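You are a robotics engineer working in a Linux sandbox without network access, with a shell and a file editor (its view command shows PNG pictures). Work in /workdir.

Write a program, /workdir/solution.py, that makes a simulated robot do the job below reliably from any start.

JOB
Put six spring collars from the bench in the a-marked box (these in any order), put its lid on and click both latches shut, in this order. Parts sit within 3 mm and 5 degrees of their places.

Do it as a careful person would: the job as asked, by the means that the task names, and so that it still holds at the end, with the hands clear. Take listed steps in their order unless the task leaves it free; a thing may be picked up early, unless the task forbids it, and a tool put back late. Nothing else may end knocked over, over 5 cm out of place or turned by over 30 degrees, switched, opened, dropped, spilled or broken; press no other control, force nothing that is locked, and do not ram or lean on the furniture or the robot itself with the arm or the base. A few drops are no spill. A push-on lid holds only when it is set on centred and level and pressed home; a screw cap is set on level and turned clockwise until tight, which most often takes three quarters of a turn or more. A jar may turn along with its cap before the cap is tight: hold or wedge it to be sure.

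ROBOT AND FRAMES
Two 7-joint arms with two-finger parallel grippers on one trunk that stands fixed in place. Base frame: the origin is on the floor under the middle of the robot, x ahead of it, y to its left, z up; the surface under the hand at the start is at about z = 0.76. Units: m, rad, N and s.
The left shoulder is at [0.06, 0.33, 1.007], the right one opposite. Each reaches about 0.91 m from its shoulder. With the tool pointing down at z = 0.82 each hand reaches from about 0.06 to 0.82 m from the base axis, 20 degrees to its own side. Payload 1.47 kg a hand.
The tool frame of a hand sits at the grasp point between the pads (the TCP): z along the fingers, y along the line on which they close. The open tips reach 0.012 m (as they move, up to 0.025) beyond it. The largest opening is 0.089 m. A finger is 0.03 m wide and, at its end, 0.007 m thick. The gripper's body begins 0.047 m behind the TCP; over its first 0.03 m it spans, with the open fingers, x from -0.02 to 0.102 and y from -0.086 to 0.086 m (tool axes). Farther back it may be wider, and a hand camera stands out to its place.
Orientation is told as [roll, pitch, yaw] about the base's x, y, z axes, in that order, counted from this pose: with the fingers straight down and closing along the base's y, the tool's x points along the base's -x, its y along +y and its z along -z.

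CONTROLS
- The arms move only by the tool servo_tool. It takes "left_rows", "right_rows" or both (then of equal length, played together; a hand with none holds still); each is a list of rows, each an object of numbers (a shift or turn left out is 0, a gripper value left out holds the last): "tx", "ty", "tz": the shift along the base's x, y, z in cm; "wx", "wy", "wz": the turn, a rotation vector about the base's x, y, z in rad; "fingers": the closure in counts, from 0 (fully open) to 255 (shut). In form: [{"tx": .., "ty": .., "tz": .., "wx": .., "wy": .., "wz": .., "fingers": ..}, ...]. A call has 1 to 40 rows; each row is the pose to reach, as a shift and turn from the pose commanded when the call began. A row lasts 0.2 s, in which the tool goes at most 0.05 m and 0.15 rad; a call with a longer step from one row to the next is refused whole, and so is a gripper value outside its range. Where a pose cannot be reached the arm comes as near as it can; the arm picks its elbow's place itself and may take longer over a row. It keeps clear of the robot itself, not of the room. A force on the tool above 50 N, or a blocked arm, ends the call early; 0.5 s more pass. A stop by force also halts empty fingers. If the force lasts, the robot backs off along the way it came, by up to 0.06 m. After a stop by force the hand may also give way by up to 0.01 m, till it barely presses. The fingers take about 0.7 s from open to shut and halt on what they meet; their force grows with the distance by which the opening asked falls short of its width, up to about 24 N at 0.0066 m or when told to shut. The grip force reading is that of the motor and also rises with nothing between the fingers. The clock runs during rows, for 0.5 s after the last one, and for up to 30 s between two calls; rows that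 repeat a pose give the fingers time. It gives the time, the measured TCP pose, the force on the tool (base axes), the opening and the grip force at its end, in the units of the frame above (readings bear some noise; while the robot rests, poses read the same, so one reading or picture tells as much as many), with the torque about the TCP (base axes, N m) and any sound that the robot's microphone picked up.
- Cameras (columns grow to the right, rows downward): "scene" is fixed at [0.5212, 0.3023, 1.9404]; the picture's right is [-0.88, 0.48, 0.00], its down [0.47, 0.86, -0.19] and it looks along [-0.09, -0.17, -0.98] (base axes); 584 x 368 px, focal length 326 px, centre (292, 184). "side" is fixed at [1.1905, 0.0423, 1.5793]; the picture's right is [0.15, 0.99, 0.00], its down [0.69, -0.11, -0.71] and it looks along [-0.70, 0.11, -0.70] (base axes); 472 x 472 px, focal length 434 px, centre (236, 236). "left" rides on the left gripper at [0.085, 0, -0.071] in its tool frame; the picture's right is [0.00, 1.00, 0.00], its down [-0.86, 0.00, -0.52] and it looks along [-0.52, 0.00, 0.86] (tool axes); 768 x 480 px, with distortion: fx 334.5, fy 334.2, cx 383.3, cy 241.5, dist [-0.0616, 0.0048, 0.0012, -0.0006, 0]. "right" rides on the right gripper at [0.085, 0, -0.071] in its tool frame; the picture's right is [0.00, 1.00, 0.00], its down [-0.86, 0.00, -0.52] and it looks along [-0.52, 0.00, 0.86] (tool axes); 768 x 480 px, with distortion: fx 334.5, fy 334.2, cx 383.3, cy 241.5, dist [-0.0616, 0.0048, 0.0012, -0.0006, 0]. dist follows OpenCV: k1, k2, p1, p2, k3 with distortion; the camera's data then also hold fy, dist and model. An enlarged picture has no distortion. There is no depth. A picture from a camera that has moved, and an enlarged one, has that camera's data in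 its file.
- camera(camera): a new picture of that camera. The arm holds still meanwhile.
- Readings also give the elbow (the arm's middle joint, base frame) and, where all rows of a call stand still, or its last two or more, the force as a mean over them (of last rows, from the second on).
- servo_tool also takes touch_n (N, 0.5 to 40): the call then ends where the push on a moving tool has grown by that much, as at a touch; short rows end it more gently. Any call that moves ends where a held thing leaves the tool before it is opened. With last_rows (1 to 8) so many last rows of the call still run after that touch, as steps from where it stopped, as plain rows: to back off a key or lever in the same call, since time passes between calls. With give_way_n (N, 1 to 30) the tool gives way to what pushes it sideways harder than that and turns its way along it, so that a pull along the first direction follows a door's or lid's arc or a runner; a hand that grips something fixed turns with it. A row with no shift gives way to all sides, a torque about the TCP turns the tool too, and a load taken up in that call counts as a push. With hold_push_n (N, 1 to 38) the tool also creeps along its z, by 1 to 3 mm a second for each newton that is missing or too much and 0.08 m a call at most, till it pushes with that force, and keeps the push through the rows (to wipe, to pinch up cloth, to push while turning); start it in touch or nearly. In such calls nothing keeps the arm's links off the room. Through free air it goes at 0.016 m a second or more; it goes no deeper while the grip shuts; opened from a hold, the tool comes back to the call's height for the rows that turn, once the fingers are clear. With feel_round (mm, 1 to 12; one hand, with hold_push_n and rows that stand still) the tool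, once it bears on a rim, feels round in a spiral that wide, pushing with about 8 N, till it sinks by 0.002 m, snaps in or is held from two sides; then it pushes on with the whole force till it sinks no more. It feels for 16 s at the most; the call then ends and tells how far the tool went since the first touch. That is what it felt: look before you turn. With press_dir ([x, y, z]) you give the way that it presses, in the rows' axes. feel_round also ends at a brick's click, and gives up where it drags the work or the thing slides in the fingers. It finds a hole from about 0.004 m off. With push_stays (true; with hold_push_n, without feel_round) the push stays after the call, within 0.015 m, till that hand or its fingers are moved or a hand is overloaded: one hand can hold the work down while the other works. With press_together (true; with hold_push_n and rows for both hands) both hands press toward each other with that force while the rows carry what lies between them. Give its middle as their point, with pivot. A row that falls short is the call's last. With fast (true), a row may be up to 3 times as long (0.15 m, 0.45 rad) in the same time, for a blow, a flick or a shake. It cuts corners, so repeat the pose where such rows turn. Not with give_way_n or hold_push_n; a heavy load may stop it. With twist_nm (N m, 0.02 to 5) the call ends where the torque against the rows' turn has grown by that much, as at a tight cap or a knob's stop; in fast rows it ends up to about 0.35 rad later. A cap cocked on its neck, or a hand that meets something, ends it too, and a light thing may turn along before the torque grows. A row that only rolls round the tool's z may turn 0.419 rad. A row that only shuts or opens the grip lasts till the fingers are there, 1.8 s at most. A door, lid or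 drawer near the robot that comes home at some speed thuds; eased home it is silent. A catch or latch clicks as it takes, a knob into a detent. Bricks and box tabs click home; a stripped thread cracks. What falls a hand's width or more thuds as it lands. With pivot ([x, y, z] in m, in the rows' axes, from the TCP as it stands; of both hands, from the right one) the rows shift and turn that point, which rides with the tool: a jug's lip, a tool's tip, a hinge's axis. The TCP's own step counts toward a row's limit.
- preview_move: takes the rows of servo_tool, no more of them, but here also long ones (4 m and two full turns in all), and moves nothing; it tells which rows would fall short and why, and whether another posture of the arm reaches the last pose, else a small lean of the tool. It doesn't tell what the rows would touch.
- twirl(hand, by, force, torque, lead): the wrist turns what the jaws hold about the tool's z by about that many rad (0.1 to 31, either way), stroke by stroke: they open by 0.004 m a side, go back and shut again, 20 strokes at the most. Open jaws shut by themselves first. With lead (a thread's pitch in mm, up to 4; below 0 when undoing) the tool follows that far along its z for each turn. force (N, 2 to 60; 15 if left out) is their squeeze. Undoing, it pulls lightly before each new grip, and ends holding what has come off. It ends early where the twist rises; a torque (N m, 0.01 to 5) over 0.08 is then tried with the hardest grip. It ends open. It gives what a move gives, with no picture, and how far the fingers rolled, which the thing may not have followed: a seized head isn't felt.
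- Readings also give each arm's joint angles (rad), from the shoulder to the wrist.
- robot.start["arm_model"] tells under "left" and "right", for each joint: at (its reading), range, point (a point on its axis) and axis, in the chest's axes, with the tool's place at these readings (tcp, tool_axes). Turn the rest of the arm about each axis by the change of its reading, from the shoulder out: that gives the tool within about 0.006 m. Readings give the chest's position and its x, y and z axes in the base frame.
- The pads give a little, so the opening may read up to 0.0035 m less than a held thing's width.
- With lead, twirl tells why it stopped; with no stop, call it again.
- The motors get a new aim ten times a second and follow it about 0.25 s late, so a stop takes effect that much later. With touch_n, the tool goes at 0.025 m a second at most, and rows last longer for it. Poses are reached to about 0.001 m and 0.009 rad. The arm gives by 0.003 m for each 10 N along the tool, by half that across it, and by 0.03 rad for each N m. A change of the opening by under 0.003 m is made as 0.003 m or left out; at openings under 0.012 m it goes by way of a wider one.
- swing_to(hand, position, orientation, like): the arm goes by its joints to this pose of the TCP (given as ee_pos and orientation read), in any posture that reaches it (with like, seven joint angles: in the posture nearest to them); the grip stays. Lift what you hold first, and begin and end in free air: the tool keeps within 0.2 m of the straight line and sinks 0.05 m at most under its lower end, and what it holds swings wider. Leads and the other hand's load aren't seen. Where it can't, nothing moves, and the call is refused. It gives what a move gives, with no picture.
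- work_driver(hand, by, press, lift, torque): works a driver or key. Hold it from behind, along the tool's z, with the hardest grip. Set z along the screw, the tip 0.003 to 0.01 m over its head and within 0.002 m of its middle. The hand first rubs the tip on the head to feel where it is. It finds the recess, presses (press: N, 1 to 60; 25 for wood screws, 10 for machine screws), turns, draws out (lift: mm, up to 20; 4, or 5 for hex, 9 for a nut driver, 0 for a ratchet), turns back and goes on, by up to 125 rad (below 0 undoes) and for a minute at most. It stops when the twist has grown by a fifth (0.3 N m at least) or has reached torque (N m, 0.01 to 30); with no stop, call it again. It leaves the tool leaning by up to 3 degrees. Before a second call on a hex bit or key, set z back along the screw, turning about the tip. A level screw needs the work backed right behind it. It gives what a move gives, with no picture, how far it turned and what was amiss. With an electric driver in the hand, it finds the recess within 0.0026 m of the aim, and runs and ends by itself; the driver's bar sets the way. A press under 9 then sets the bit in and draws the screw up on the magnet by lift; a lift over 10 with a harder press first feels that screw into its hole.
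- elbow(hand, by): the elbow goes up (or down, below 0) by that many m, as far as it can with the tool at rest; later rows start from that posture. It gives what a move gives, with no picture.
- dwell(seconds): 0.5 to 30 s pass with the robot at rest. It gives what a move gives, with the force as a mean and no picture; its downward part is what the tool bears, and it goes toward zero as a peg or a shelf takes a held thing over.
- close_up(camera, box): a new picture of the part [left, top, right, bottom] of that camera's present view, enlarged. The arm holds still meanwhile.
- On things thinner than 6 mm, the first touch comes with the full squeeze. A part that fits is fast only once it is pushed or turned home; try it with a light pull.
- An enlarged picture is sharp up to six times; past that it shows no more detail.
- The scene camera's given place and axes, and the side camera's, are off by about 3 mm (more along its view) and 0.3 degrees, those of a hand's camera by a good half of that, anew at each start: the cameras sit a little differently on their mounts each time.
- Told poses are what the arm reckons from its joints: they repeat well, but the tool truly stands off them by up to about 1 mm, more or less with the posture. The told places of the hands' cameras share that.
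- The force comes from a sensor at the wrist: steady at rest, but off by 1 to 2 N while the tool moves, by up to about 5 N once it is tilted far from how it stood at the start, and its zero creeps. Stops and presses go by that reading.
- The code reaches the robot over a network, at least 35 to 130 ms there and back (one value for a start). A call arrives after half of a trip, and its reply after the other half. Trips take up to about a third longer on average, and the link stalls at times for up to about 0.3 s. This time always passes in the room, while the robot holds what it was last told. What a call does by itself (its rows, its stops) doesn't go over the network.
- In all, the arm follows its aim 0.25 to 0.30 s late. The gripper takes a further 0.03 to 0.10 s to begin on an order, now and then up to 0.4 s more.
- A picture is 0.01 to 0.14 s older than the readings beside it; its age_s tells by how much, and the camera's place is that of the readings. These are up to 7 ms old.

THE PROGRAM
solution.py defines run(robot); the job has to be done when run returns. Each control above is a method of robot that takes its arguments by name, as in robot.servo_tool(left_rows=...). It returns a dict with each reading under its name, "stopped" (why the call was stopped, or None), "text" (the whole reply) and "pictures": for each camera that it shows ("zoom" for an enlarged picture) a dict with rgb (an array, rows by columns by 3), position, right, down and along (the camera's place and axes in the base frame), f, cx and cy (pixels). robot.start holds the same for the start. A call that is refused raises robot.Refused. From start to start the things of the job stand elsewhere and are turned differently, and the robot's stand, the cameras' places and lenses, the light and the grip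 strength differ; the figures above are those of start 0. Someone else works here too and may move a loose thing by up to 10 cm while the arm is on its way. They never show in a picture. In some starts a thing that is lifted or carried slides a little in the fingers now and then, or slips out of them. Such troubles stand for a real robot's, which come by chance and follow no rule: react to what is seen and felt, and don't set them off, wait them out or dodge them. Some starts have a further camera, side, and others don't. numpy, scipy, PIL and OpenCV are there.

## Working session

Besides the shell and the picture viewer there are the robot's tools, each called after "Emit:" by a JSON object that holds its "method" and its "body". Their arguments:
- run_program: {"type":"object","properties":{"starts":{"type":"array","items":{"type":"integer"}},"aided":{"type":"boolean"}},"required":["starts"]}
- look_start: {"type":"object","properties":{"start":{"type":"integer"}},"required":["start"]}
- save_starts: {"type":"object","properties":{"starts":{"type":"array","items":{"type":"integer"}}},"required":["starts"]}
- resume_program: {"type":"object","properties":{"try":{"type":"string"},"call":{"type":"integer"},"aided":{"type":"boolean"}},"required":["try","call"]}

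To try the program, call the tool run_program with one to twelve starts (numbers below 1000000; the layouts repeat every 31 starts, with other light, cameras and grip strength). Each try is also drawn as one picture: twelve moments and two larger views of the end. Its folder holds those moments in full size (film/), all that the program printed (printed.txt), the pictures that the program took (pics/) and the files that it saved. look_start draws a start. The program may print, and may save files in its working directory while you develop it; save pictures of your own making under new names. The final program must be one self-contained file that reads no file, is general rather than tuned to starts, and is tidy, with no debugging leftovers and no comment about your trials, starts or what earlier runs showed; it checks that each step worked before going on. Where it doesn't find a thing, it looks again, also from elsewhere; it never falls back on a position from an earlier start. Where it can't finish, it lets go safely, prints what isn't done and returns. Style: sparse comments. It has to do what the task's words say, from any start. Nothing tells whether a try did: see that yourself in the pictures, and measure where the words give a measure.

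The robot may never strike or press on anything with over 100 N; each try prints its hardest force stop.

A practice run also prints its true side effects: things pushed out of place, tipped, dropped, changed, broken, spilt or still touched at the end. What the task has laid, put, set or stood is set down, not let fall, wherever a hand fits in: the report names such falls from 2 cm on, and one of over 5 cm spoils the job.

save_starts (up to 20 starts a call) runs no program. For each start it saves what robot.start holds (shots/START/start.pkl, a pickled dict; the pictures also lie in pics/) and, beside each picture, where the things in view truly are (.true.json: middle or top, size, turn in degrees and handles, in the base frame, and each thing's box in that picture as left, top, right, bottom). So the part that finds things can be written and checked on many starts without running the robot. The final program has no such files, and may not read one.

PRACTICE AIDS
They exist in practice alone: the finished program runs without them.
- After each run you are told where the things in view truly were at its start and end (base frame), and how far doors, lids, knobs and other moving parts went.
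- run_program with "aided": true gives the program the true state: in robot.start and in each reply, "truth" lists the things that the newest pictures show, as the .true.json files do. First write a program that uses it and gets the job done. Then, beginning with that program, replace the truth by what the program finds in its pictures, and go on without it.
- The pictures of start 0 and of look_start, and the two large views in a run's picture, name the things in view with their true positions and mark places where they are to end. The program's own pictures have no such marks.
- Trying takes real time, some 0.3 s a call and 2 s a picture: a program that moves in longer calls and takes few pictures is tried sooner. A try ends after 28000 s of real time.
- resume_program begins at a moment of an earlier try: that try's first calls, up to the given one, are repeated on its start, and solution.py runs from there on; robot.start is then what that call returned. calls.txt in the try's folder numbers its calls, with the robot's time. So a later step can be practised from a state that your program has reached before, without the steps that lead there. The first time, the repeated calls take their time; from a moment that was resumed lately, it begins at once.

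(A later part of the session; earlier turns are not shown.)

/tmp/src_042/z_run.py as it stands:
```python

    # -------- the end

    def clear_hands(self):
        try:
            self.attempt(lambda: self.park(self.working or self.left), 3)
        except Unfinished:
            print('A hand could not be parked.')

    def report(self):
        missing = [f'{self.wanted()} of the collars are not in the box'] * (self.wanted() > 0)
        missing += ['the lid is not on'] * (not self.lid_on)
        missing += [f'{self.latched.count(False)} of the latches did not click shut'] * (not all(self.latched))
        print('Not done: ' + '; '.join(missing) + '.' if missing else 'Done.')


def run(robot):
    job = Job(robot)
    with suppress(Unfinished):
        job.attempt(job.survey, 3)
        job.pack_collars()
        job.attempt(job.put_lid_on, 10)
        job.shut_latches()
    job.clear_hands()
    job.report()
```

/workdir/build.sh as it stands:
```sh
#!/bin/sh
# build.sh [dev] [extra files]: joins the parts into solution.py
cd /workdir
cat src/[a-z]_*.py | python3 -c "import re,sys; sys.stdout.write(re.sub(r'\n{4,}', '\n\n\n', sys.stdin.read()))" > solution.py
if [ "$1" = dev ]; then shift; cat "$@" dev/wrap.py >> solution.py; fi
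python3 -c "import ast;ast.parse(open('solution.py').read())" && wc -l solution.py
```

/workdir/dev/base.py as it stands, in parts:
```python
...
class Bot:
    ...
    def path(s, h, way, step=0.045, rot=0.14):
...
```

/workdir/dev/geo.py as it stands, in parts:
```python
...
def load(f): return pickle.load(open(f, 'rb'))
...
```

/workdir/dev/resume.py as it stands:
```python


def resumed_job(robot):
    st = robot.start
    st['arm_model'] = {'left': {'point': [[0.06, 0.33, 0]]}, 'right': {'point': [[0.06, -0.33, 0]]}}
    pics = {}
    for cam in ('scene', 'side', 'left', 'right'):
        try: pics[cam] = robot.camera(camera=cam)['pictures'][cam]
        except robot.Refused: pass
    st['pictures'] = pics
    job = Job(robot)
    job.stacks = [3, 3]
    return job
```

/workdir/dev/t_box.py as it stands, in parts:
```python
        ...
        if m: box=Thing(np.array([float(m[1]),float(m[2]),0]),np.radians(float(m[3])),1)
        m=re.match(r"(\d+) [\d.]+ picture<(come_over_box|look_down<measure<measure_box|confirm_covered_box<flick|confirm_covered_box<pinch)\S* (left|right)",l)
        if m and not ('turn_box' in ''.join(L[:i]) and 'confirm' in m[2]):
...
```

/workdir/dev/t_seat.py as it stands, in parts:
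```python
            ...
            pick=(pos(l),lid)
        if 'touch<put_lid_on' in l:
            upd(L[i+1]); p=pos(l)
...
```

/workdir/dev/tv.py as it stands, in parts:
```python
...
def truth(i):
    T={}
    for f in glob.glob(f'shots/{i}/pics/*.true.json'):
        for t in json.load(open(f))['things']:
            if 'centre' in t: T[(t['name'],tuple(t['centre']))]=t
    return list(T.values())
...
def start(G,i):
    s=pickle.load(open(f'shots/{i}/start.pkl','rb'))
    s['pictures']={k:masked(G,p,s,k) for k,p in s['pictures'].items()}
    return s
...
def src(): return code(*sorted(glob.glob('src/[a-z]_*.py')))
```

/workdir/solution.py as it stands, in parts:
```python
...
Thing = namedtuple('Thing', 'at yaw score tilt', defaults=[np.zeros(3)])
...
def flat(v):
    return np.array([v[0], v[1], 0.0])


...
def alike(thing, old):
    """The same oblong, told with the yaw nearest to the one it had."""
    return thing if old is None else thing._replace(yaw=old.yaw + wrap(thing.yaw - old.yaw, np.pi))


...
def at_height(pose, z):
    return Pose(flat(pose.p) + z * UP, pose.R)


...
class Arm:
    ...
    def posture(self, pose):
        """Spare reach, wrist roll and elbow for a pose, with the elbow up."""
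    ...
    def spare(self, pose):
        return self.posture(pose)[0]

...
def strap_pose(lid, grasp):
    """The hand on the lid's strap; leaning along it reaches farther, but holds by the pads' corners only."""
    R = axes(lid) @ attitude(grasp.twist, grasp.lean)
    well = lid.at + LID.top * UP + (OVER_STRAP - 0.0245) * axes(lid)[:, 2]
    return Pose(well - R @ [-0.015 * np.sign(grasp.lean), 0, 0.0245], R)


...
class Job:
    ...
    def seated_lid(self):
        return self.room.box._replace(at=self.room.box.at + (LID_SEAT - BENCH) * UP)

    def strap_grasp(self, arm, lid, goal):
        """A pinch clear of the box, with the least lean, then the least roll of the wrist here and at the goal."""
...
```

```bash
cd /workdir && grep -v "truth ('C'" runs/052_start28/log.txt | sed 's/<measure<measure//; s/<put_lid_on//' > /tmp/l.txt; grep -m1 -B7 "held up" /tmp/l.txt | cut -c1-330; grep -B1 -A1 "lay_lid_flat" /tmp/l.txt | cut -c1-200
```

```text
220 626.4 pick_lid l 2 [0.786, 0.246, 0.8093] F [-0.1, 0.4, -0.6] gap 0.0308 q 0.3 1.1 -0.5 0.9 0.6 1.1 -1.2 ez 1.10   
221 628.7 touch<pick_lid l 14 [0.7876, 0.2446, 0.8011] F [0.2, -0.1, 0.3] gap 0.0308 q 0.3 1.1 -0.5 0.9 0.6 1.1 -1.2 ez 1.09 TOUCH  
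      truth ('LID', 0.782, 0.253, 0.768, -57.0, 180)
222 629.6 grip<pick_lid l 1 [0.7876, 0.245, 0.8011] F [-0.2, -0.1, -0.3] gap 0.0308 q 0.3 1.1 -0.5 0.9 0.6 1.1 -1.2 ez 1.09   
223 631.2 press<pick_lid l 5 [0.7883, 0.245, 0.8004] F [-3.0, 2.8, 9.0] gap 0.0316 q 0.3 1.1 -0.5 0.9 0.6 1.1 -1.2 ez 1.09   
224 632.6 grip<pick_lid l 1 [0.7892, 0.2434, 0.8004] F [-1.8, 0.7, 8.3] gap 0.0 q 0.3 1.1 -0.5 0.9 0.6 1.1 -1.2 ez 1.09   
225 633.6 pick_lid l 1 [0.7868, 0.2456, 0.8035] F [-0.1, 0.1, -0.5] gap 0.0 q 0.3 1.1 -0.5 0.9 0.6 1.1 -1.2 ez 1.10 STOP stopped in row 1 (left hand): the held thing left the tool; the commanded pose is now the measured one  
 ## the left hand was held up on its way; trying again
      truth ('LID', 0.612, 0.36, 0.861, -46.0, 56)
65 409.6 lay_lid_flat l 10 [0.6525, 0.3893, 0.819] F [0.2, -0.1, -2.0] gap 0.0272 q -0.2 0.5 0.1 1.9 0.6 0.6 -1.5 ez 1.24   
      truth ('LID', 0.649, 0.393, 0.782, -47.0, 2)
--
      truth ('LID', 0.653, 0.271, 0.867, -29.0, 78)
134 510.8 lay_lid_flat l 11 [0.6878, 0.3543, 0.8171] F [-0.1, 0.4, -1.4] gap 0.0272 q 0.7 0.9 -1.0 1.7 1.0 1.0 -1.1 ez 1.17   
      truth ('LID', 0.678, 0.358, 0.782, -26.0, 5)
```

```bash
cd /workdir && sed -i 's/^SHARES = .*/SHARES = [0.15, 0.5, 0.62, 0.72, 0.9, 0.96]/' dev/r_drop.py && ./build.sh dev dev/resume.py dev/r_drop.py
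```

```text
1621 solution.py
```

Emit:
{"method": "resume_program", "body": {"try": "041_start29", "call": 113, "aided": true}}

```text
start 29: the program ran to its end; ended at 874 s after 449 calls; force stops 0; side effects: none; picture: runs/053_start29/film.png
truly, at the start (base frame, m): spring collar middle [0.36, -0.16, 0.771], turned 0.0 degrees; A-marked box top [0.456, 0.114, 0.763], turned 137.0 degrees; spring collar middle [0.667, -0.205, 0.771], turned -83.0 degrees; spring collar middle [0.36, -0.254, 0.771], turned -12.0 degrees; spring collar middle [0.521, -0.233, 0.771], turned -5.0 degrees; spring collar middle [0.373, -0.376, 0.771], turned 15.0 degrees; spring collar middle [0.643, -0.38, 0.771], turned 12.0 degrees; A-marked box middle [0.456, 0.114, 0.848], turned 137.0 degrees; A-marked box lid middle [0.437, 0.416, 0.768], turned 1.0 degrees; A-marked box rear latch middle [0.353, 0.21, 0.911], turned to 165.0 degrees (shut 0.0, open 165.0); grey latch tongue middle [0.346, 0.216, 0.904], turned to 0.0 degrees (shut 0.0, open 20.0); collar grip middle [0.338, -0.264, 0.775], turned to -0.0 degrees (shut 0.0, open 40.0); A-marked box front latch middle [0.559, 0.018, 0.911], turned to 165.0 degrees (shut 0.0, open 165.0); collar grip middle [0.34, -0.174, 0.775], turned to -0.0 degrees (shut 0.0, open 40.0); grey latch tongue middle [0.566, 0.012, 0.904], turned to 0.0 degrees (shut 0.0, open 20.0); collar grip middle [0.5, -0.246, 0.775], turned to -0.0 degrees (shut 0.0, open 40.0)
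truly, at the end (base frame, m): spring collar middle [0.496, 0.093, 0.795], turned 136.0 degrees; spring collar middle [0.492, 0.092, 0.815], turned 139.0 degrees; spring collar middle [0.42, 0.13, 0.815], turned -43.0 degrees; A-marked box middle [0.456, 0.113, 0.848], turned 137.0 degrees; A-marked box lid middle [0.456, 0.112, 0.933], turned -43.0 degrees; grey strap end middle [0.427, 0.14, 0.937], turned to 0.0 degrees (shut 0.0, open 33.0); A-marked box lid handle middle [0.456, 0.112, 0.937], slid to -0.0 (shut 0.0, open 0.022); grey strap end middle [0.486, 0.085, 0.937], turned to 0.0 degrees (shut 0.0, open 33.0); A-marked box rear latch middle [0.352, 0.209, 0.911], turned to 165.0 degrees (shut 0.0, open 165.0); grey latch tongue middle [0.345, 0.215, 0.904], turned to 0.0 degrees (shut 0.0, open 20.0); collar grip middle [0.396, 0.133, 0.819], turned to -0.0 degrees (shut 0.0, open 40.0); grey latch tongue middle [0.566, 0.011, 0.904], turned to 0.0 degrees (shut 0.0, open 20.0); collar grip middle [0.516, 0.089, 0.82], turned to -0.0 degrees (shut 0.0, open 40.0); collar grip middle [0.52, 0.09, 0.799], turned to -0.0 degrees (shut 0.0, open 40.0); collar grip middle [0.518, 0.088, 0.778], turned to -0.0 degrees (shut 0.0, open 40.0)
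truly, parts that move: A-marked box rear latch turns from 0 (shut) to 165 (open) degrees: 165 at the start, 165 to 165 on the way, 165 at the end; grey latch tongue turns from 0 (shut) to 20 (open) degrees: 0 at the start, 0 to 0 on the way, 0 at the end; collar grip turns from 0 (shut) to 40 (open) degrees: -0 at the start, -0 to -0 on the way, -0 at the end; A-marked box front latch turns from 0 (shut) to 165 (open) degrees: 165 at the start, 165 to 165 on the way, 165 at the end; collar grip turns from 0 (shut) to 40 (open) degrees: -0 at the start, -0 to -0 on the way, -0 at the end; grey latch tongue turns from 0 (shut) to 20 (open) degrees: 0 at the start, 0 to 0 on the way, 0 at the end; collar grip turns from 0 (shut) to 40 (open) degrees: -0 at the start, -0 to -0 on the way, -0 at the end; collar grip turns from 0 (shut) to 40 (open) degrees: -0 at the start, -0 to 0.1 on the way, -0 at the end
lid [0.436 0.417 0.773] 1.0 tilt 0.0 1.0
FIXTURE 0.15; trying again
lid [0.438 0.402 0.774] 137.0 tilt 0.0 1.0
FIXTURE 0.5; trying again
lid [0.482 0.266 0.86 ] 142.0 tilt 71.0 0.99
the lid has to be laid flat and in easy reach first; trying again
lid [0.542 0.344 0.773] 142.0 tilt 0.0 0.99
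the lid slipped from the fingers; trying again
lid [0.542 0.343 0.773] 142.0 tilt 0.0 1.0
FIXTURE 0.62; trying again
lid [0.542 0.201 0.861] 137.0 tilt 75.0 1.0
the lid has to be laid flat and in easy reach first; trying again
lid [0.6   0.29  0.773] 137.0 tilt 0.0 1.0
the lid slipped from the fingers; trying again
lid [0.599 0.292 0.773] 137.0 tilt 0.0 1.0
the lid slipped from the fingers; trying again
lid [0.597 0.292 0.773] 137.0 tilt 0.0 1.0
FIXTURE 0.72; trying again
lid [0.551 0.226 0.857] 138.0 tilt 64.0 0.99
the lid has to be laid flat and in easy reach first; trying again
lid [0.604 0.284 0.773] 138.0 tilt 0.0 0.98
FIXTURE 0.9; trying again
lid [0.455 0.149 0.949] 137.0 tilt 4.0 1.0
FIXTURE 0.96; trying again
lid [0.455 0.128 0.949] 137.0 tilt 3.0 1.0
lid [0.458 0.114 0.939] 137.0 tilt 0.0 1.0
lid on
```

```bash
cd /workdir && sed -i 's/job.attempt(job.put_lid_on, 10)/job.attempt(job.put_lid_on, 15)/' src/z_run.py && grep -n "box_home" src/* ; cat src/h_lid.py | sed -n 1,60p; cat src/g_collars.py
```

```text
src/f_job.py:55:        self.lid = self.lid_home = self.box_home = None
src/i_latch.py:112:        box, home = self.room.box, self.box_home
src/i_latch.py:159:        self.box_home = self.room.box
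src/i_latch.py:162:        if apart(self.room.box, self.box_home) > 0.025 or abs(self.room.box.yaw - self.box_home.yaw) > deg(15):
src/i_latch.py:163:            self.attempt(lambda: self.drag_box(1 - end, self.box_home), 2)

    # -------- lid

    def leaning_lid(self, side, tilt):
        """About how the lid would stand against the box on that side."""
        box, out = self.room.box, unit(side)
        wall = (to_world(box, BOX.points) - box.at) @ out
        centre = box.at + (wall.max() + 0.1 * np.cos(tilt)) * out + (0.115 * np.sin(tilt) - 0.01) * UP
        return Thing(centre, 0, 0, np.cross(UP, out) * tilt)

    def best_lid(self, arm, pic, rests):
        """The best fit near any of the rests that goes through neither box nor bench."""
        pic, fits = without_box(pic, self.box_tint(arm)), []
        for rest in rests:
            fit = self.vetted_lid(arm, pic, find_outline(pic, LID, rest, (0.1, 0.1), free=True))
            underside = lid_underside(fit)
            if fit.score > 0.6 and min(self.room.box_distance(underside).min(), underside[:, 2].min() - BENCH) > -0.025:
                fits.append(fit)
                if fit.score > 0.85:
                    break
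        return best(fits) if fits else None

    def fallen_lid_guesses(self, arm):
        """Looks from above for the lid on the box or beside it, then aslant for one that stands steeply."""
        box = self.room.box
        side = bearing(self.lid_home.at - box.at)
        walls = sorted(box.yaw + deg(np.arange(0, 360, 45)), key=lambda wall: abs(wrap(wall - side)))[:4]
        rests = [Thing(box.at + 0.17 * UP, 0, 0), Thing(box.at + 0.28 * unit(side), 0, 0)]
        rests += [self.leaning_lid(wall, tilt) for wall in walls for tilt in deg([45, 25])]
        arm.move(arm.pulled_in(at_height(arm.pose, max(arm.pose.p[2], 1.08))))
        yield self.best_lid(arm, self.look_down(arm, box.at + 0.1 * unit(side), 1.27), rests)
        rests = [self.leaning_lid(wall, tilt) for wall in walls for tilt in deg([72, 55, 38])]
        for view in (side, side - deg(40), side + deg(40)):
            with suppress(NoView):
                yield self.best_lid(arm, self.look_at(arm, LID, self.leaning_lid(view, deg(65))), rests)
        yield self.seated_lid()

    def seated_lid(self):
        return self.room.box._replace(at=self.room.box.at + (LID_SEAT - BENCH) * UP)

    def strap_grasp(self, arm, lid, goal):
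        """A pinch clear of the box, with the least lean, then the least roll of the wrist here and at the goal."""
        def cost(grasp):
            poses = [strap_pose(thing, grasp) for thing in (lid, alike(goal, lid))]
            way_in = [shifted(poses[0], rise * UP) for rise in np.arange(0.02, 0.17, 0.02)]
            tight = self.room.clearance(arm, way_in, hand_body(STRAP_GAP), BENCH) < 0.01
            return tight, abs(grasp.lean), max(abs(arm.posture(pose)[1]) for pose in poses)
        grasps = [Grasp(twist, lean, 0) for twist in (0, np.pi) for lean in deg([0, 12, -12, 24, -24])]
        grasps = [grasp for grasp in grasps if arm.reaches(strap_pose(lid, grasp), 0.002 + 0.05 * abs(grasp.lean))]
        if not grasps:
            raise Hitch('the lid is out of reach')
        return min(grasps, key=cost)

    def pick_lid(self, arm, lid, strap, home):
        """Pinches the strap in its finger wells; the first pinch centres it, so that the second goes deep."""
        back = -strap.R[:, 2]
        self.go(arm, arm.pulled_in(shifted(strap, 0.04 * back), 0.002), STRAP_GAP)
        for aside in (0, 0.002, -0.002):
            aim = shifted(strap, aside * strap.R[:, 1])
            arm.follow([shifted(aim, 0.012 * back)] * 2, STRAP_GAP)

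    # -------- collars

    def others(self, collar):
        return [other for other in self.room.collars if other is not collar]

    def fits_at(self, arm, collar, grasp, others):
        """Whether the hand can come down on the collar, there, with this grasp."""
        if any(hand is arm and apart(old, collar) < 0.01 and np.allclose(way, grasp, atol=0.05)
               for hand, old, way in self.failed):
            return False
        pose = coil_pose(collar, grasp)
        above = shifted(pose, HOVER * UP)
        if not (arm.reaches(pose) and arm.reaches(above, 0.003)):
            return False
        body = hand_body(COIL_GAP)
        points = pose.p + body @ pose.R.T
        return (self.room.clearance(arm, [pose, above], body, BENCH - 0.01) > 0.008
                and self.room.collar_distance(points, others) > 0.005
                and cKDTree(to_world(collar, HANDLES.reshape(-1, 3))).query(points)[0].min() > 0.006)

    def seat(self, end):
        """Where a stack stands: coils at opposite ends and sides, so that the handles nest."""
        box = self.room.box
        frame = Thing(box.at, box.yaw + np.pi * end, 1)
        return Thing(to_world(frame, [-0.076, -0.02, 0]), frame.yaw + deg(2), 1)

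    def has_way(self, arm, collar, grasp, goal):
        pose = coil_pose(collar, grasp)
        body = hand_body(0.01, in_tool(pose, to_world(collar, COLLAR_BODY)))
        return next(self.room.routes(arm, shifted(pose, HOVER * UP), goal, body), None) is not None

    def packing_plan(self, arm, collar, others):
        ends = [end for end in (0, 1) if self.stacks[end] < COUNT / 2 and self.stacks[end] <= self.stacks[1 - end] + 1]
        for end, twist in itertools.product(sorted(ends, key=self.stacks.__getitem__), deg([0, 11, -11])):
            grasp = Grasp(twist, PACK_LEAN, -1)
            inside = coil_pose(self.seat(end), grasp)
            over = at_height(inside, OVER_BOX)
            if (arm.reaches(over, 0.008) and arm.reaches(inside) and self.fits_at(arm, collar, grasp, others)
                    and self.has_way(arm, collar, grasp, over)):
                return grasp, end
        return None

    def staging_spots(self, others):
        """Free places within the patch where the collars lay, from which a hand can pack."""
        low, high = np.min(self.places, axis=0), np.max(self.places, axis=0)
        grid = [np.array([x, y, 0]) for x in np.arange(low[0], high[0], 0.03)
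                for y in np.arange(low[1], high[1] + 0.03, 0.03)]
        for at in sorted(grid, key=lambda at: np.linalg.norm(at - self.left.shoulder)):
            for yaw in deg([0, -45, 45, -90]):
                spot = Thing(at, yaw, 1)
                wires = to_world(spot, COLLAR_BODY)
                if (self.room.collar_distance(wires, others) > 0.028 and self.room.distance(wires).min() > 0.05
                        and any(arm.reaches(coil_pose(spot, Grasp(0, PACK_LEAN, -1)), 0.03)
                                and self.packing_plan(arm, spot, others) for arm in (self.left, self.right))):
                    yield spot

    def relay_plan(self, arm, collar, others, spots):
        outward = bearing(collar.at - arm.shoulder)
        for lean, swing, side in itertools.product(deg([0, 15, 25, 33, 40, 46, 52]),
                                                   deg([0, 15, -15, 30, -30, 60, -60, 90, -90]), (-1, 1)):
            grasp = Grasp(outward + swing - collar.yaw, lean, side)
            if self.fits_at(arm, collar, grasp, others):
                for spot in spots:
                    if (self.fits_at(arm, spot, grasp, others)
                            and self.has_way(arm, collar, grasp, shifted(coil_pose(spot, grasp), HOVER * UP))):
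                        return grasp, spot
        return None

    def choose(self):
        """The next thing to do with a collar: pack it, or bring it to where it can be packed."""
        arms = sorted((self.left, self.right), key=lambda arm: arm is not self.working)
        collars = sorted(self.room.collars, key=lambda collar: np.linalg.norm(collar.at - self.left.shoulder))
        for arm, last_resort in [(arm, False) for arm in arms] + [(arm, True) for arm in arms]:
            for collar in collars:
                plan = self.packing_plan(arm, collar, self.others(collar))
                if plan:
                    return self.pack, arm, collar, *plan
            if arm is self.right or last_resort:
                spots = list(itertools.islice(self.staging_spots(collars), 60 if last_resort else 8))
                for collar in collars:
                    if not self.packing_plan(self.left, collar, self.others(collar)):
                        plan = self.relay_plan(arm, collar, self.others(collar), spots)
                        if plan:
                            return self.relay, arm, collar, *plan
        self.must_search, self.failed = True, []
        raise Hitch('no collar is within reach')

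    def peek_pose(self, arm, collar, grasp):
        """Near the grasp, but with the whole collar in view ahead of the fingers."""
        hover = shifted(coil_pose(collar, grasp), HOVER * UP)
        if grasp.lean == PACK_LEAN:
            return hover
        eye, slant = hover.p + hover.R @ CAMERA + 0.02 * UP, grasp.lean - CAMERA_TILT + deg(12)
        sighted = flat(eye) + unit(collar.yaw + grasp.twist) * np.tan(slant) * (eye[2] - RING_TOP)
        peek = arm.pulled_in(shifted(hover, to_world(collar, [0.03, 0, 0.02]) - sighted))
        return peek if self.room.clearance(arm, [peek], hand_body(COIL_GAP)) > 0.015 else hover

    def pick_collar(self, arm, collar, grasp):
        """Takes the collar up; gives how it hangs in the hand, or None if it has to be planned for anew."""
        self.use(arm)
        self.go(arm, self.peek_pose(arm, collar, grasp), COIL_GAP)
        self.room.collars = self.others(collar)
        seen = self.notice_collars(arm.picture(), collar.at, (0.15, 0.15), 0.0008)
        near = min(seen, key=lambda other: apart(other, collar), default=None)
        if near is None or apart(near, collar) > 0.03:
            self.must_search = True
            raise Hitch('a collar is no longer where it was')
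        if apart(near, collar) > 0.008 or abs(wrap(near.yaw - collar.yaw)) > deg(6):
            return None
        pose = coil_pose(near, grasp)
        arm.follow(between(arm.pose, arm.pulled_in(shifted(pose, 0.04 * UP), 0.002)) + [shifted(pose, 0.028 * UP)] * 2)
        if arm.touch(pose, 4, 0.004) and arm.pose.p[2] > pose.p[2] + 0.004:
            raise Hitch('the fingers came down on something')
        arm.grip(0)
        if not 0.006 < arm.gap < 0.018:
            arm.grip(COIL_GAP)
            raise Hitch('the fingers did not close on the coil')
        self.room.collars = self.others(near)
        pose = arm.pose
        arm.load = Load('collar', in_tool(pose, to_world(near, COLLAR_BODY)), 0.002, pose)
        arm.move(shifted(pose, HOVER * UP), 0.016)
        return self.held_collar(arm, near, pose)

    def held_collar(self, arm, collar, pose):
        """The collar's place and turn relative to the hand's heading."""
        pic, lift = arm.picture(), (arm.pose.p[2] - pose.p[2]) * UP
        pic.update(position=pic['position'] - lift, fingers=[piece - lift for piece in pic['fingers']])
        for seen in find_collars(pic, collar.at, (0.12, 0.12), 0.0008, least=0.4):
            if apart(seen, collar) < 0.012 and abs(wrap(seen.yaw - collar.yaw)) < deg(20):
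                collar = seen
        hand = Thing(flat(arm.pose.p), heading_and_lean(arm.pose.R)[0], 1)
        return Thing(to_local(hand, collar.at), wrap(collar.yaw - hand.yaw), 1)

    def placing_pose(self, arm, held, grasp, spot):
        heading = spot.yaw - held.yaw
        return Pose(spot.at - turn(UP * heading) @ held.at + arm.load.home.p[2] * UP, attitude(heading, grasp.lean))

    def release_collar(self, arm):
        arm.load = None
        arm.grip(arm.gap + 0.012)
        arm.move(shifted(arm.pose, 0.03 * UP), 0.01)
        self.rise(arm)

    def relay(self, arm, collar, grasp, spot):
        held = self.pick_collar(arm, collar, grasp)
        if held is not None:
            pose = self.placing_pose(arm, held, grasp, spot)
            self.go(arm, shifted(pose, HOVER * UP))
            near = shifted(pose, 0.008 * UP)
            arm.set_down(between(arm.pose, near) + between(near, shifted(pose, -0.004 * UP), 0.002), pose.p[2])
            self.release_collar(arm)
            self.room.collars.append(spot)

    def come_over_box(self, arm, held, grasp, end):
        """Brings the collar over its stack, making sure that the box is still there."""
        before = None
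        for _ in range(3):
            box, pose = self.room.box, self.placing_pose(arm, held, grasp, self.seat(end))
            self.go(arm, at_height(pose, OVER_BOX))
            fit = fit_outline(arm.picture(), BOX, box, share=0.3)
            if (fit.score > 0.5 and coincide(fit, box, 0.007)) or (before and coincide(before, box, 0.005)):
                return pose
            before = box
            self.measure_box(arm)
        raise Hitch('the box is not where it should be')

    def pack(self, arm, collar, grasp, end):
        held = self.pick_collar(arm, collar, grasp)
        if held is None:
            return
        pose = self.come_over_box(arm, held, grasp, end)
        top = self.stack_tops[end]
        near, lowest = shifted(pose, (top + 0.012) * UP), shifted(pose, -0.003 * UP)
        arm.move(at_height(pose, OVER_BOX - 0.005))
        arm.set_down(between(arm.pose, near) + between(near, lowest, 0.002), pose.p[2] + top)
        level = arm.pose.p[2] - pose.p[2]
        if level > top + 0.03:
            self.stack_tops[end] = min(level, 0.08)
            raise Hitch('something is in the way in the box')
        self.release_collar(arm)
        self.stacks[end] += 1
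        self.stack_tops[end] = level + 0.023

    def next_collar(self):
        if self.must_search or not self.room.collars:
            self.search_collars()
            if not self.wanted():
                return
            if not self.room.collars:
                raise Hitch('no more collars were found')
        if len(self.places) < len(self.room.collars):
            self.places = [collar.at for collar in self.room.collars]
        action, arm, collar, grasp, goal = self.choose()
        try:
            action(arm, collar, grasp, goal)
        except Hitch as hitch:
            self.lost_over_box += isinstance(hitch, Slipped) and BOX.outside(to_local(self.room.box, arm.pose.p)) < 0.05
            self.failed.append((arm, collar, grasp))
            self.must_search = True
            raise

    def recount(self):
        """Looks whether a collar that counts as packed is on the bench after all."""
        self.room.collars = []
        for pic in self.fixed_pictures():
            self.notice_collars(pic, *WORK_AREA)
        suspects, self.room.collars = self.room.collars, []
        for suspect in suspects:
            arm = min((self.left, self.right), key=lambda arm: np.linalg.norm(suspect.at - arm.shoulder))
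            with suppress(Hitch):
                self.use(arm)
                self.notice_collars(self.look_down(arm, suspect.at, 1.05), suspect.at, (0.12, 0.12))
        for _ in self.room.collars:
            if self.fallen_in:
                self.fallen_in, self.lost_over_box = self.fallen_in - 1, self.lost_over_box - 1
            else:
                self.stacks[np.argmax(self.stacks)] -= 1

    def pack_collars(self):
        for _ in range(10 * COUNT):
            if self.wanted() == 0:
                self.attempt(self.recount, 3)
            if self.wanted() == 0:
                return
            self.attempt(self.next_collar, 8)
        raise Unfinished
```

```bash
cd /workdir && cat > dev/t_strap.py <<'EOF'
import sys; sys.path.insert(0,'dev')
from tv import *
G=src(); globals().update(G)
class Fake: pass
for i in range(31):
    r=Fake(); r.start=pickle.load(open(f'shots/{i}/start.pkl','rb')); j=Job(r); T=truth(i); arm=j.left
    b=[t for t in T if t['name']=='A-marked box'][0]; l=[t for t in T if t['name']=='A-marked box lid'][0]
    j.room.box=Thing(flat(b['centre']),np.radians(b['yaw']),1); lid=Thing(flat(l['centre']),np.radians(l['yaw']),1)
    g=j.strap_grasp(arm,lid,j.seated_lid()); s=strap_pose(lid,g); seat=strap_pose(alike(j.seated_lid(),lid),g)
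    print(f'{i}: lean {np.degrees(g.lean):.0f} roll {arm.posture(s)[1]:.1f} {arm.posture(seat)[1]:.1f} spare {arm.spare(s):.3f} {arm.spare(at_height(seat,1.0)):.3f} z {s.p[2]:.4f}',end=' | ' if i%2==0 else '\n')
EOF
python dev/t_strap.py; echo; ./build.sh; awk 'length > 120 {print FILENAME": "FNR": "length}' solution.py; python -m pyflakes solution.py 2>&1 | head; cat src/i_latch.py
```

```text
0: lean 0 roll -0.3 0.7 spare 0.208 0.206 z 0.7955 | 1: lean 0 roll -0.1 -0.1 spare 0.204 0.084 z 0.7955
2: lean 0 roll -0.5 -1.2 spare 0.130 0.038 z 0.7955 | 3: lean 0 roll -0.3 1.6 spare 0.228 0.180 z 0.7955
4: lean 0 roll 0.0 -0.0 spare 0.221 0.133 z 0.7955 | 5: lean 0 roll -0.3 -1.1 spare 0.082 0.030 z 0.7955
6: lean 0 roll -0.4 1.6 spare 0.129 0.104 z 0.7955 | 7: lean 0 roll -0.7 1.2 spare 0.288 0.211 z 0.7955
8: lean 0 roll -0.4 1.7 spare 0.248 0.195 z 0.7955 | 9: lean 0 roll -0.4 1.6 spare 0.255 0.191 z 0.7955
10: lean 0 roll -0.2 1.9 spare 0.188 0.182 z 0.7955 | 11: lean 0 roll -0.5 -1.1 spare 0.229 0.183 z 0.7955
12: lean 0 roll -0.2 -0.5 spare 0.190 0.127 z 0.7955 | 13: lean 0 roll -0.0 -1.0 spare 0.191 0.068 z 0.7955
14: lean 0 roll -0.3 1.6 spare 0.116 0.139 z 0.7955 | 15: lean 0 roll -0.3 -0.0 spare 0.231 0.173 z 0.7955
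16: lean 0 roll -0.5 0.2 spare 0.180 0.120 z 0.7955 | 17: lean 0 roll -0.1 0.9 spare 0.285 0.114 z 0.7955
18: lean 0 roll -0.5 -0.9 spare 0.226 0.073 z 0.7955 | 19: lean 0 roll -0.6 -0.5 spare 0.234 0.183 z 0.7955
20: lean 0 roll -0.3 1.3 spare 0.198 0.152 z 0.7955 | 21: lean 0 roll -0.2 0.9 spare 0.282 0.173 z 0.7955
22: lean 0 roll -0.3 -0.7 spare 0.312 0.236 z 0.7955 | 23: lean 0 roll -0.2 1.5 spare 0.208 0.119 z 0.7955
24: lean 0 roll -0.7 1.5 spare 0.225 0.163 z 0.7955 | 25: lean 0 roll -0.4 0.2 spare 0.148 0.168 z 0.7955
26: lean 0 roll -0.1 -1.0 spare 0.195 0.215 z 0.7955 | 27: lean 0 roll -0.2 -0.9 spare 0.225 0.211 z 0.7955
28: lean 0 roll -0.1 -0.4 spare 0.223 0.089 z 0.7955 | 29: lean 0 roll -0.2 -0.3 spare 0.336 0.203 z 0.7955
30: lean 0 roll -0.1 0.5 spare 0.169 0.111 z 0.7955 | 
1495 solution.py
python3.13: No module named pyflakes

    # -------- latches

    def latch(self, end):
        """The middle of a latch's hinge, with x pointing away from the box."""
        frame = self.room.box._replace(yaw=self.room.box.yaw + np.pi * end)
        return frame._replace(at=to_world(frame, [HINGE_OUT, 0, HINGE_Z]))

    def measure_covered_box(self, arm):
        self.use(arm)
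        lid = self.measure(arm, LID, self.seated_lid(), both_ways=True)
        if not lies_seated(lid):
            raise Hitch('the lid does not lie level on the box')
        self.room.box = alike(Thing(flat(lid.at), lid.yaw, 1), self.room.box)

    def confirm_covered_box(self, arm):
        def shows_it(pic):
            fit = fit_outline(pic, LID, self.seated_lid(), share=0.3)
            return fit.score > 0.4 and apart(fit, self.seated_lid()) < 0.013
        if not (shows_it(arm.picture()) or any(map(shows_it, self.fixed_pictures()))):
            raise Hitch('the box is not where it should be')

    def flick_at(self, latch, side, lean):
        """The edge of the shut fingertips swings the flap out by its end, then gets behind it and lays it over."""
        R = attitude(latch.yaw + np.pi + side, lean)
        edge = R @ [0.015, 0.007 * np.clip(4 * side, -1, 1), tip_reach(0)]
        along = np.clip(side, -1, 1) * (FLAP_HALF - 0.01)

        def edge_at(out, up):
            return Pose(to_world(latch, [out, along, up]) - edge, R)

        def arc(radius, *angles):
            return [edge_at(radius * np.sin(a), -radius * np.cos(a)) for a in deg(np.linspace(*angles))]
        under = edge_at(0.006, -0.034)
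        back = shifted(under, 0.006 * unit(latch.yaw) - 0.06 * R[:, 2])
        above = at_height(shifted(back, 0.006 * unit(latch.yaw)), under.p[2] + 0.09)
        swing = [edge_at(0.005, -0.029), edge_at(0.005, -0.025), *arc(FLAP_END, 25, 120, 10)]
        regrip = [*arc(FLAP_END + 0.01, 115, 48, 5), edge_at(0.012, -0.019)]
        push = [edge_at(0.012, -0.015), *arc(FLAP_BACK, 55, 172, 9)]
        return Flick(above, between(above, back, 0.02) + between(back, under, 0.015), swing, regrip, push,
                     [edge_at(0.015, 0.03), edge_at(0.025, 0.06)])

    def flick_plans(self, arm, latch, spare=0.008):
        options = itertools.product(deg([0, 15, -15, 30, -30, 45, -45, 55, -55, 63, -63]), deg([60, 67, 53, 75]))
        for side, lean in sorted(options, key=lambda option: abs(option[0]) + 8 * abs(option[1] - deg(60))):
            flick = self.flick_at(latch, side, lean)
            poses = [flick.above, *flick.way_in, *flick.swing[1::2], *flick.regrip, *flick.push[:5], *flick.way_out]
            if all(arm.reaches(pose, spare) and arm.spare(pose) < 0.3 for pose in poses):
                points = np.vstack([pose.p + SHUT_HAND @ pose.R.T for pose in poses])
                if (self.room.box_distance(points, flaps=False).min() > 0.004
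                        and self.room.block_distance(points).min() > 0.02
                        and self.room.link_clearance(arm, poses) > 0.02):
                    yield flick

    def pinch_plans(self, arm, latch):
        """One finger in the lid's groove and the other outside the flap, as upright as the reach allows."""
        for lean in deg([0, 8, -8, 16, -16, 24, -24]):
            aim = flat(to_world(latch, [-0.007, 0, 0])) + (GROOVE + 0.015 * abs(np.sin(lean))) * UP
            attitudes = [attitude(latch.yaw + side, lean) for side in deg([90, -90])]
            poses = [Pose(aim - tip_reach(PINCH_GAP) * R[:, 2], R) for R in attitudes]
            for pose in sorted(poses, key=lambda pose: abs(arm.posture(pose)[1])):
                if arm.reaches(shifted(pose, 0.015 * UP), 0.005):
                    yield pose

    def pinching_arm(self, end):
        plans = [(arm, next(self.pinch_plans(arm, self.latch(end)), None)) for arm in (self.left, self.right)]
        costs = {arm: 1 + pose.R[2, 2] + 0.005 * (arm is not self.working) for arm, pose in plans if pose is not None}
        return min(costs, key=costs.get, default=None)

    def flick(self, end):
        """Swings the flap up; False if neither hand gets at it."""
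        for arm in (self.left, self.right):
            if any(self.flick_plans(arm, self.latch(end))):
                self.measure_covered_box(arm)
                for flick in self.flick_plans(arm, self.latch(end)):
                    way = self.way(arm, flick.above, 0, then=flick.way_in + flick.swing[::3] + flick.regrip)
                    if way is not None:
                        arm.follow(way, 0)
                        self.confirm_covered_box(arm)
                        arm.follow(flick.way_in + flick.way_in[-1:])
                        arm.clicked = False
                        for stroke in (flick.swing, flick.regrip, flick.push):
                            arm.follow(stroke, touch_n=10)
                        arm.follow(flick.way_out)
                        self.latched[end] |= arm.clicked
                        return True
        return False

    def pinch(self, arm, end, pose):
        self.go(arm, arm.pulled_in(shifted(pose, 0.035 * UP), 0.002), PINCH_GAP)
        self.confirm_covered_box(arm)
        arm.follow([shifted(pose, 0.015 * UP)] * 2)
        felt = arm.touch(shifted(pose, -0.005 * UP), 3)
        if not felt or arm.pose.p[2] > pose.p[2] + 0.006:
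            raise Hitch('the fingers did not find the groove in the lid')
        arm.clicked = False
        for force in (10, 15, 20):
            if force > 10:
                arm.grip(arm.gap + 0.008)
            arm.press(force)
            arm.grip(0)
            if arm.clicked or arm.gap < SHUT_LATCH:
                break

    def unpinch(self, arm, end):
        arm.grip(max(arm.gap, 0.026) + 0.008)
        self.rise(arm)
        self.latched[end] |= arm.clicked

    def turn_box(self, end):
        """Turns and draws the box, by the least that lets a hand get at this latch."""
        box, home = self.room.box, self.box_home
        nearer = unit(bearing(self.left.shoulder - home.at))
        options = itertools.product(deg([0, 10, -10, 18, -18, 26, -26, 35, -35]), (0, 0.02, 0.04))
        for spin, pull in sorted(options, key=lambda option: abs(option[0]) + 8 * option[1]):
            goal = self.room.box = Thing(home.at + pull * nearer, home.yaw + spin, 1)
            helps = (not np.allclose([*goal.at, goal.yaw], [*box.at, box.yaw], atol=0.012)
                     and self.pinching_arm(end) is not None
                     and any(any(self.flick_plans(arm, self.latch(end), 0.015)) for arm in (self.left, self.right)))
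            self.room.box = box
            if helps:
                return self.drag_box(1 - end, goal._replace(yaw=goal.yaw + np.sign(spin) * deg(7)))
        raise Hitch('a latch is out of reach')

    def drag_box(self, end, goal):
        arm = self.pinching_arm(end) or self.left
        self.measure_covered_box(arm)
        box = self.room.box

        def carried(pose, share):
            spin = turn(UP * share * (goal.yaw - box.yaw))
            return Pose(box.at + share * (goal.at - box.at) + spin @ (pose.p - box.at), spin @ pose.R)
        pose = next((pose for pose in self.pinch_plans(arm, self.latch(end)) if arm.reaches(carried(pose, 1))), None)
        if pose is None:
            raise Hitch('the box is out of reach')
        self.pinch(arm, end, pose)
        arm.follow([carried(arm.pose, share) for share in np.linspace(0.1, 1, 10)], touch_n=25)
        self.room.box = goal
        self.unpinch(arm, end)

    def shut_latch(self, end):
        if self.pinching_arm(end) is None or not self.flick(end):
            self.turn_box(end)
            if not self.flick(end):
                raise Hitch('no hand gets at the latch')
        if self.latched[end]:
            return
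        arm = self.pinching_arm(end) or self.left
        self.measure_covered_box(arm)
        pose = next(self.pinch_plans(arm, self.latch(end)), None)
        if pose is None:
            raise Hitch('the latch is out of reach')
        self.pinch(arm, end, pose)
        self.unpinch(arm, end)
        if not self.latched[end]:
            raise Hitch('the latch did not click')

    def shut_latches(self):
        self.box_home = self.room.box
        for end in sorted((0, 1), key=lambda end: self.latch(end).at[0]):
            self.attempt(lambda: self.shut_latch(end), 4)
        if apart(self.room.box, self.box_home) > 0.025 or abs(self.room.box.yaw - self.box_home.yaw) > deg(15):
            self.attempt(lambda: self.drag_box(1 - end, self.box_home), 2)
```

```bash
cd /workdir && cp solution.py /tmp/solution_054.py && rm -rf /tmp/src_054 && cp -r src /tmp/src_054
```

```text
(no output)
```

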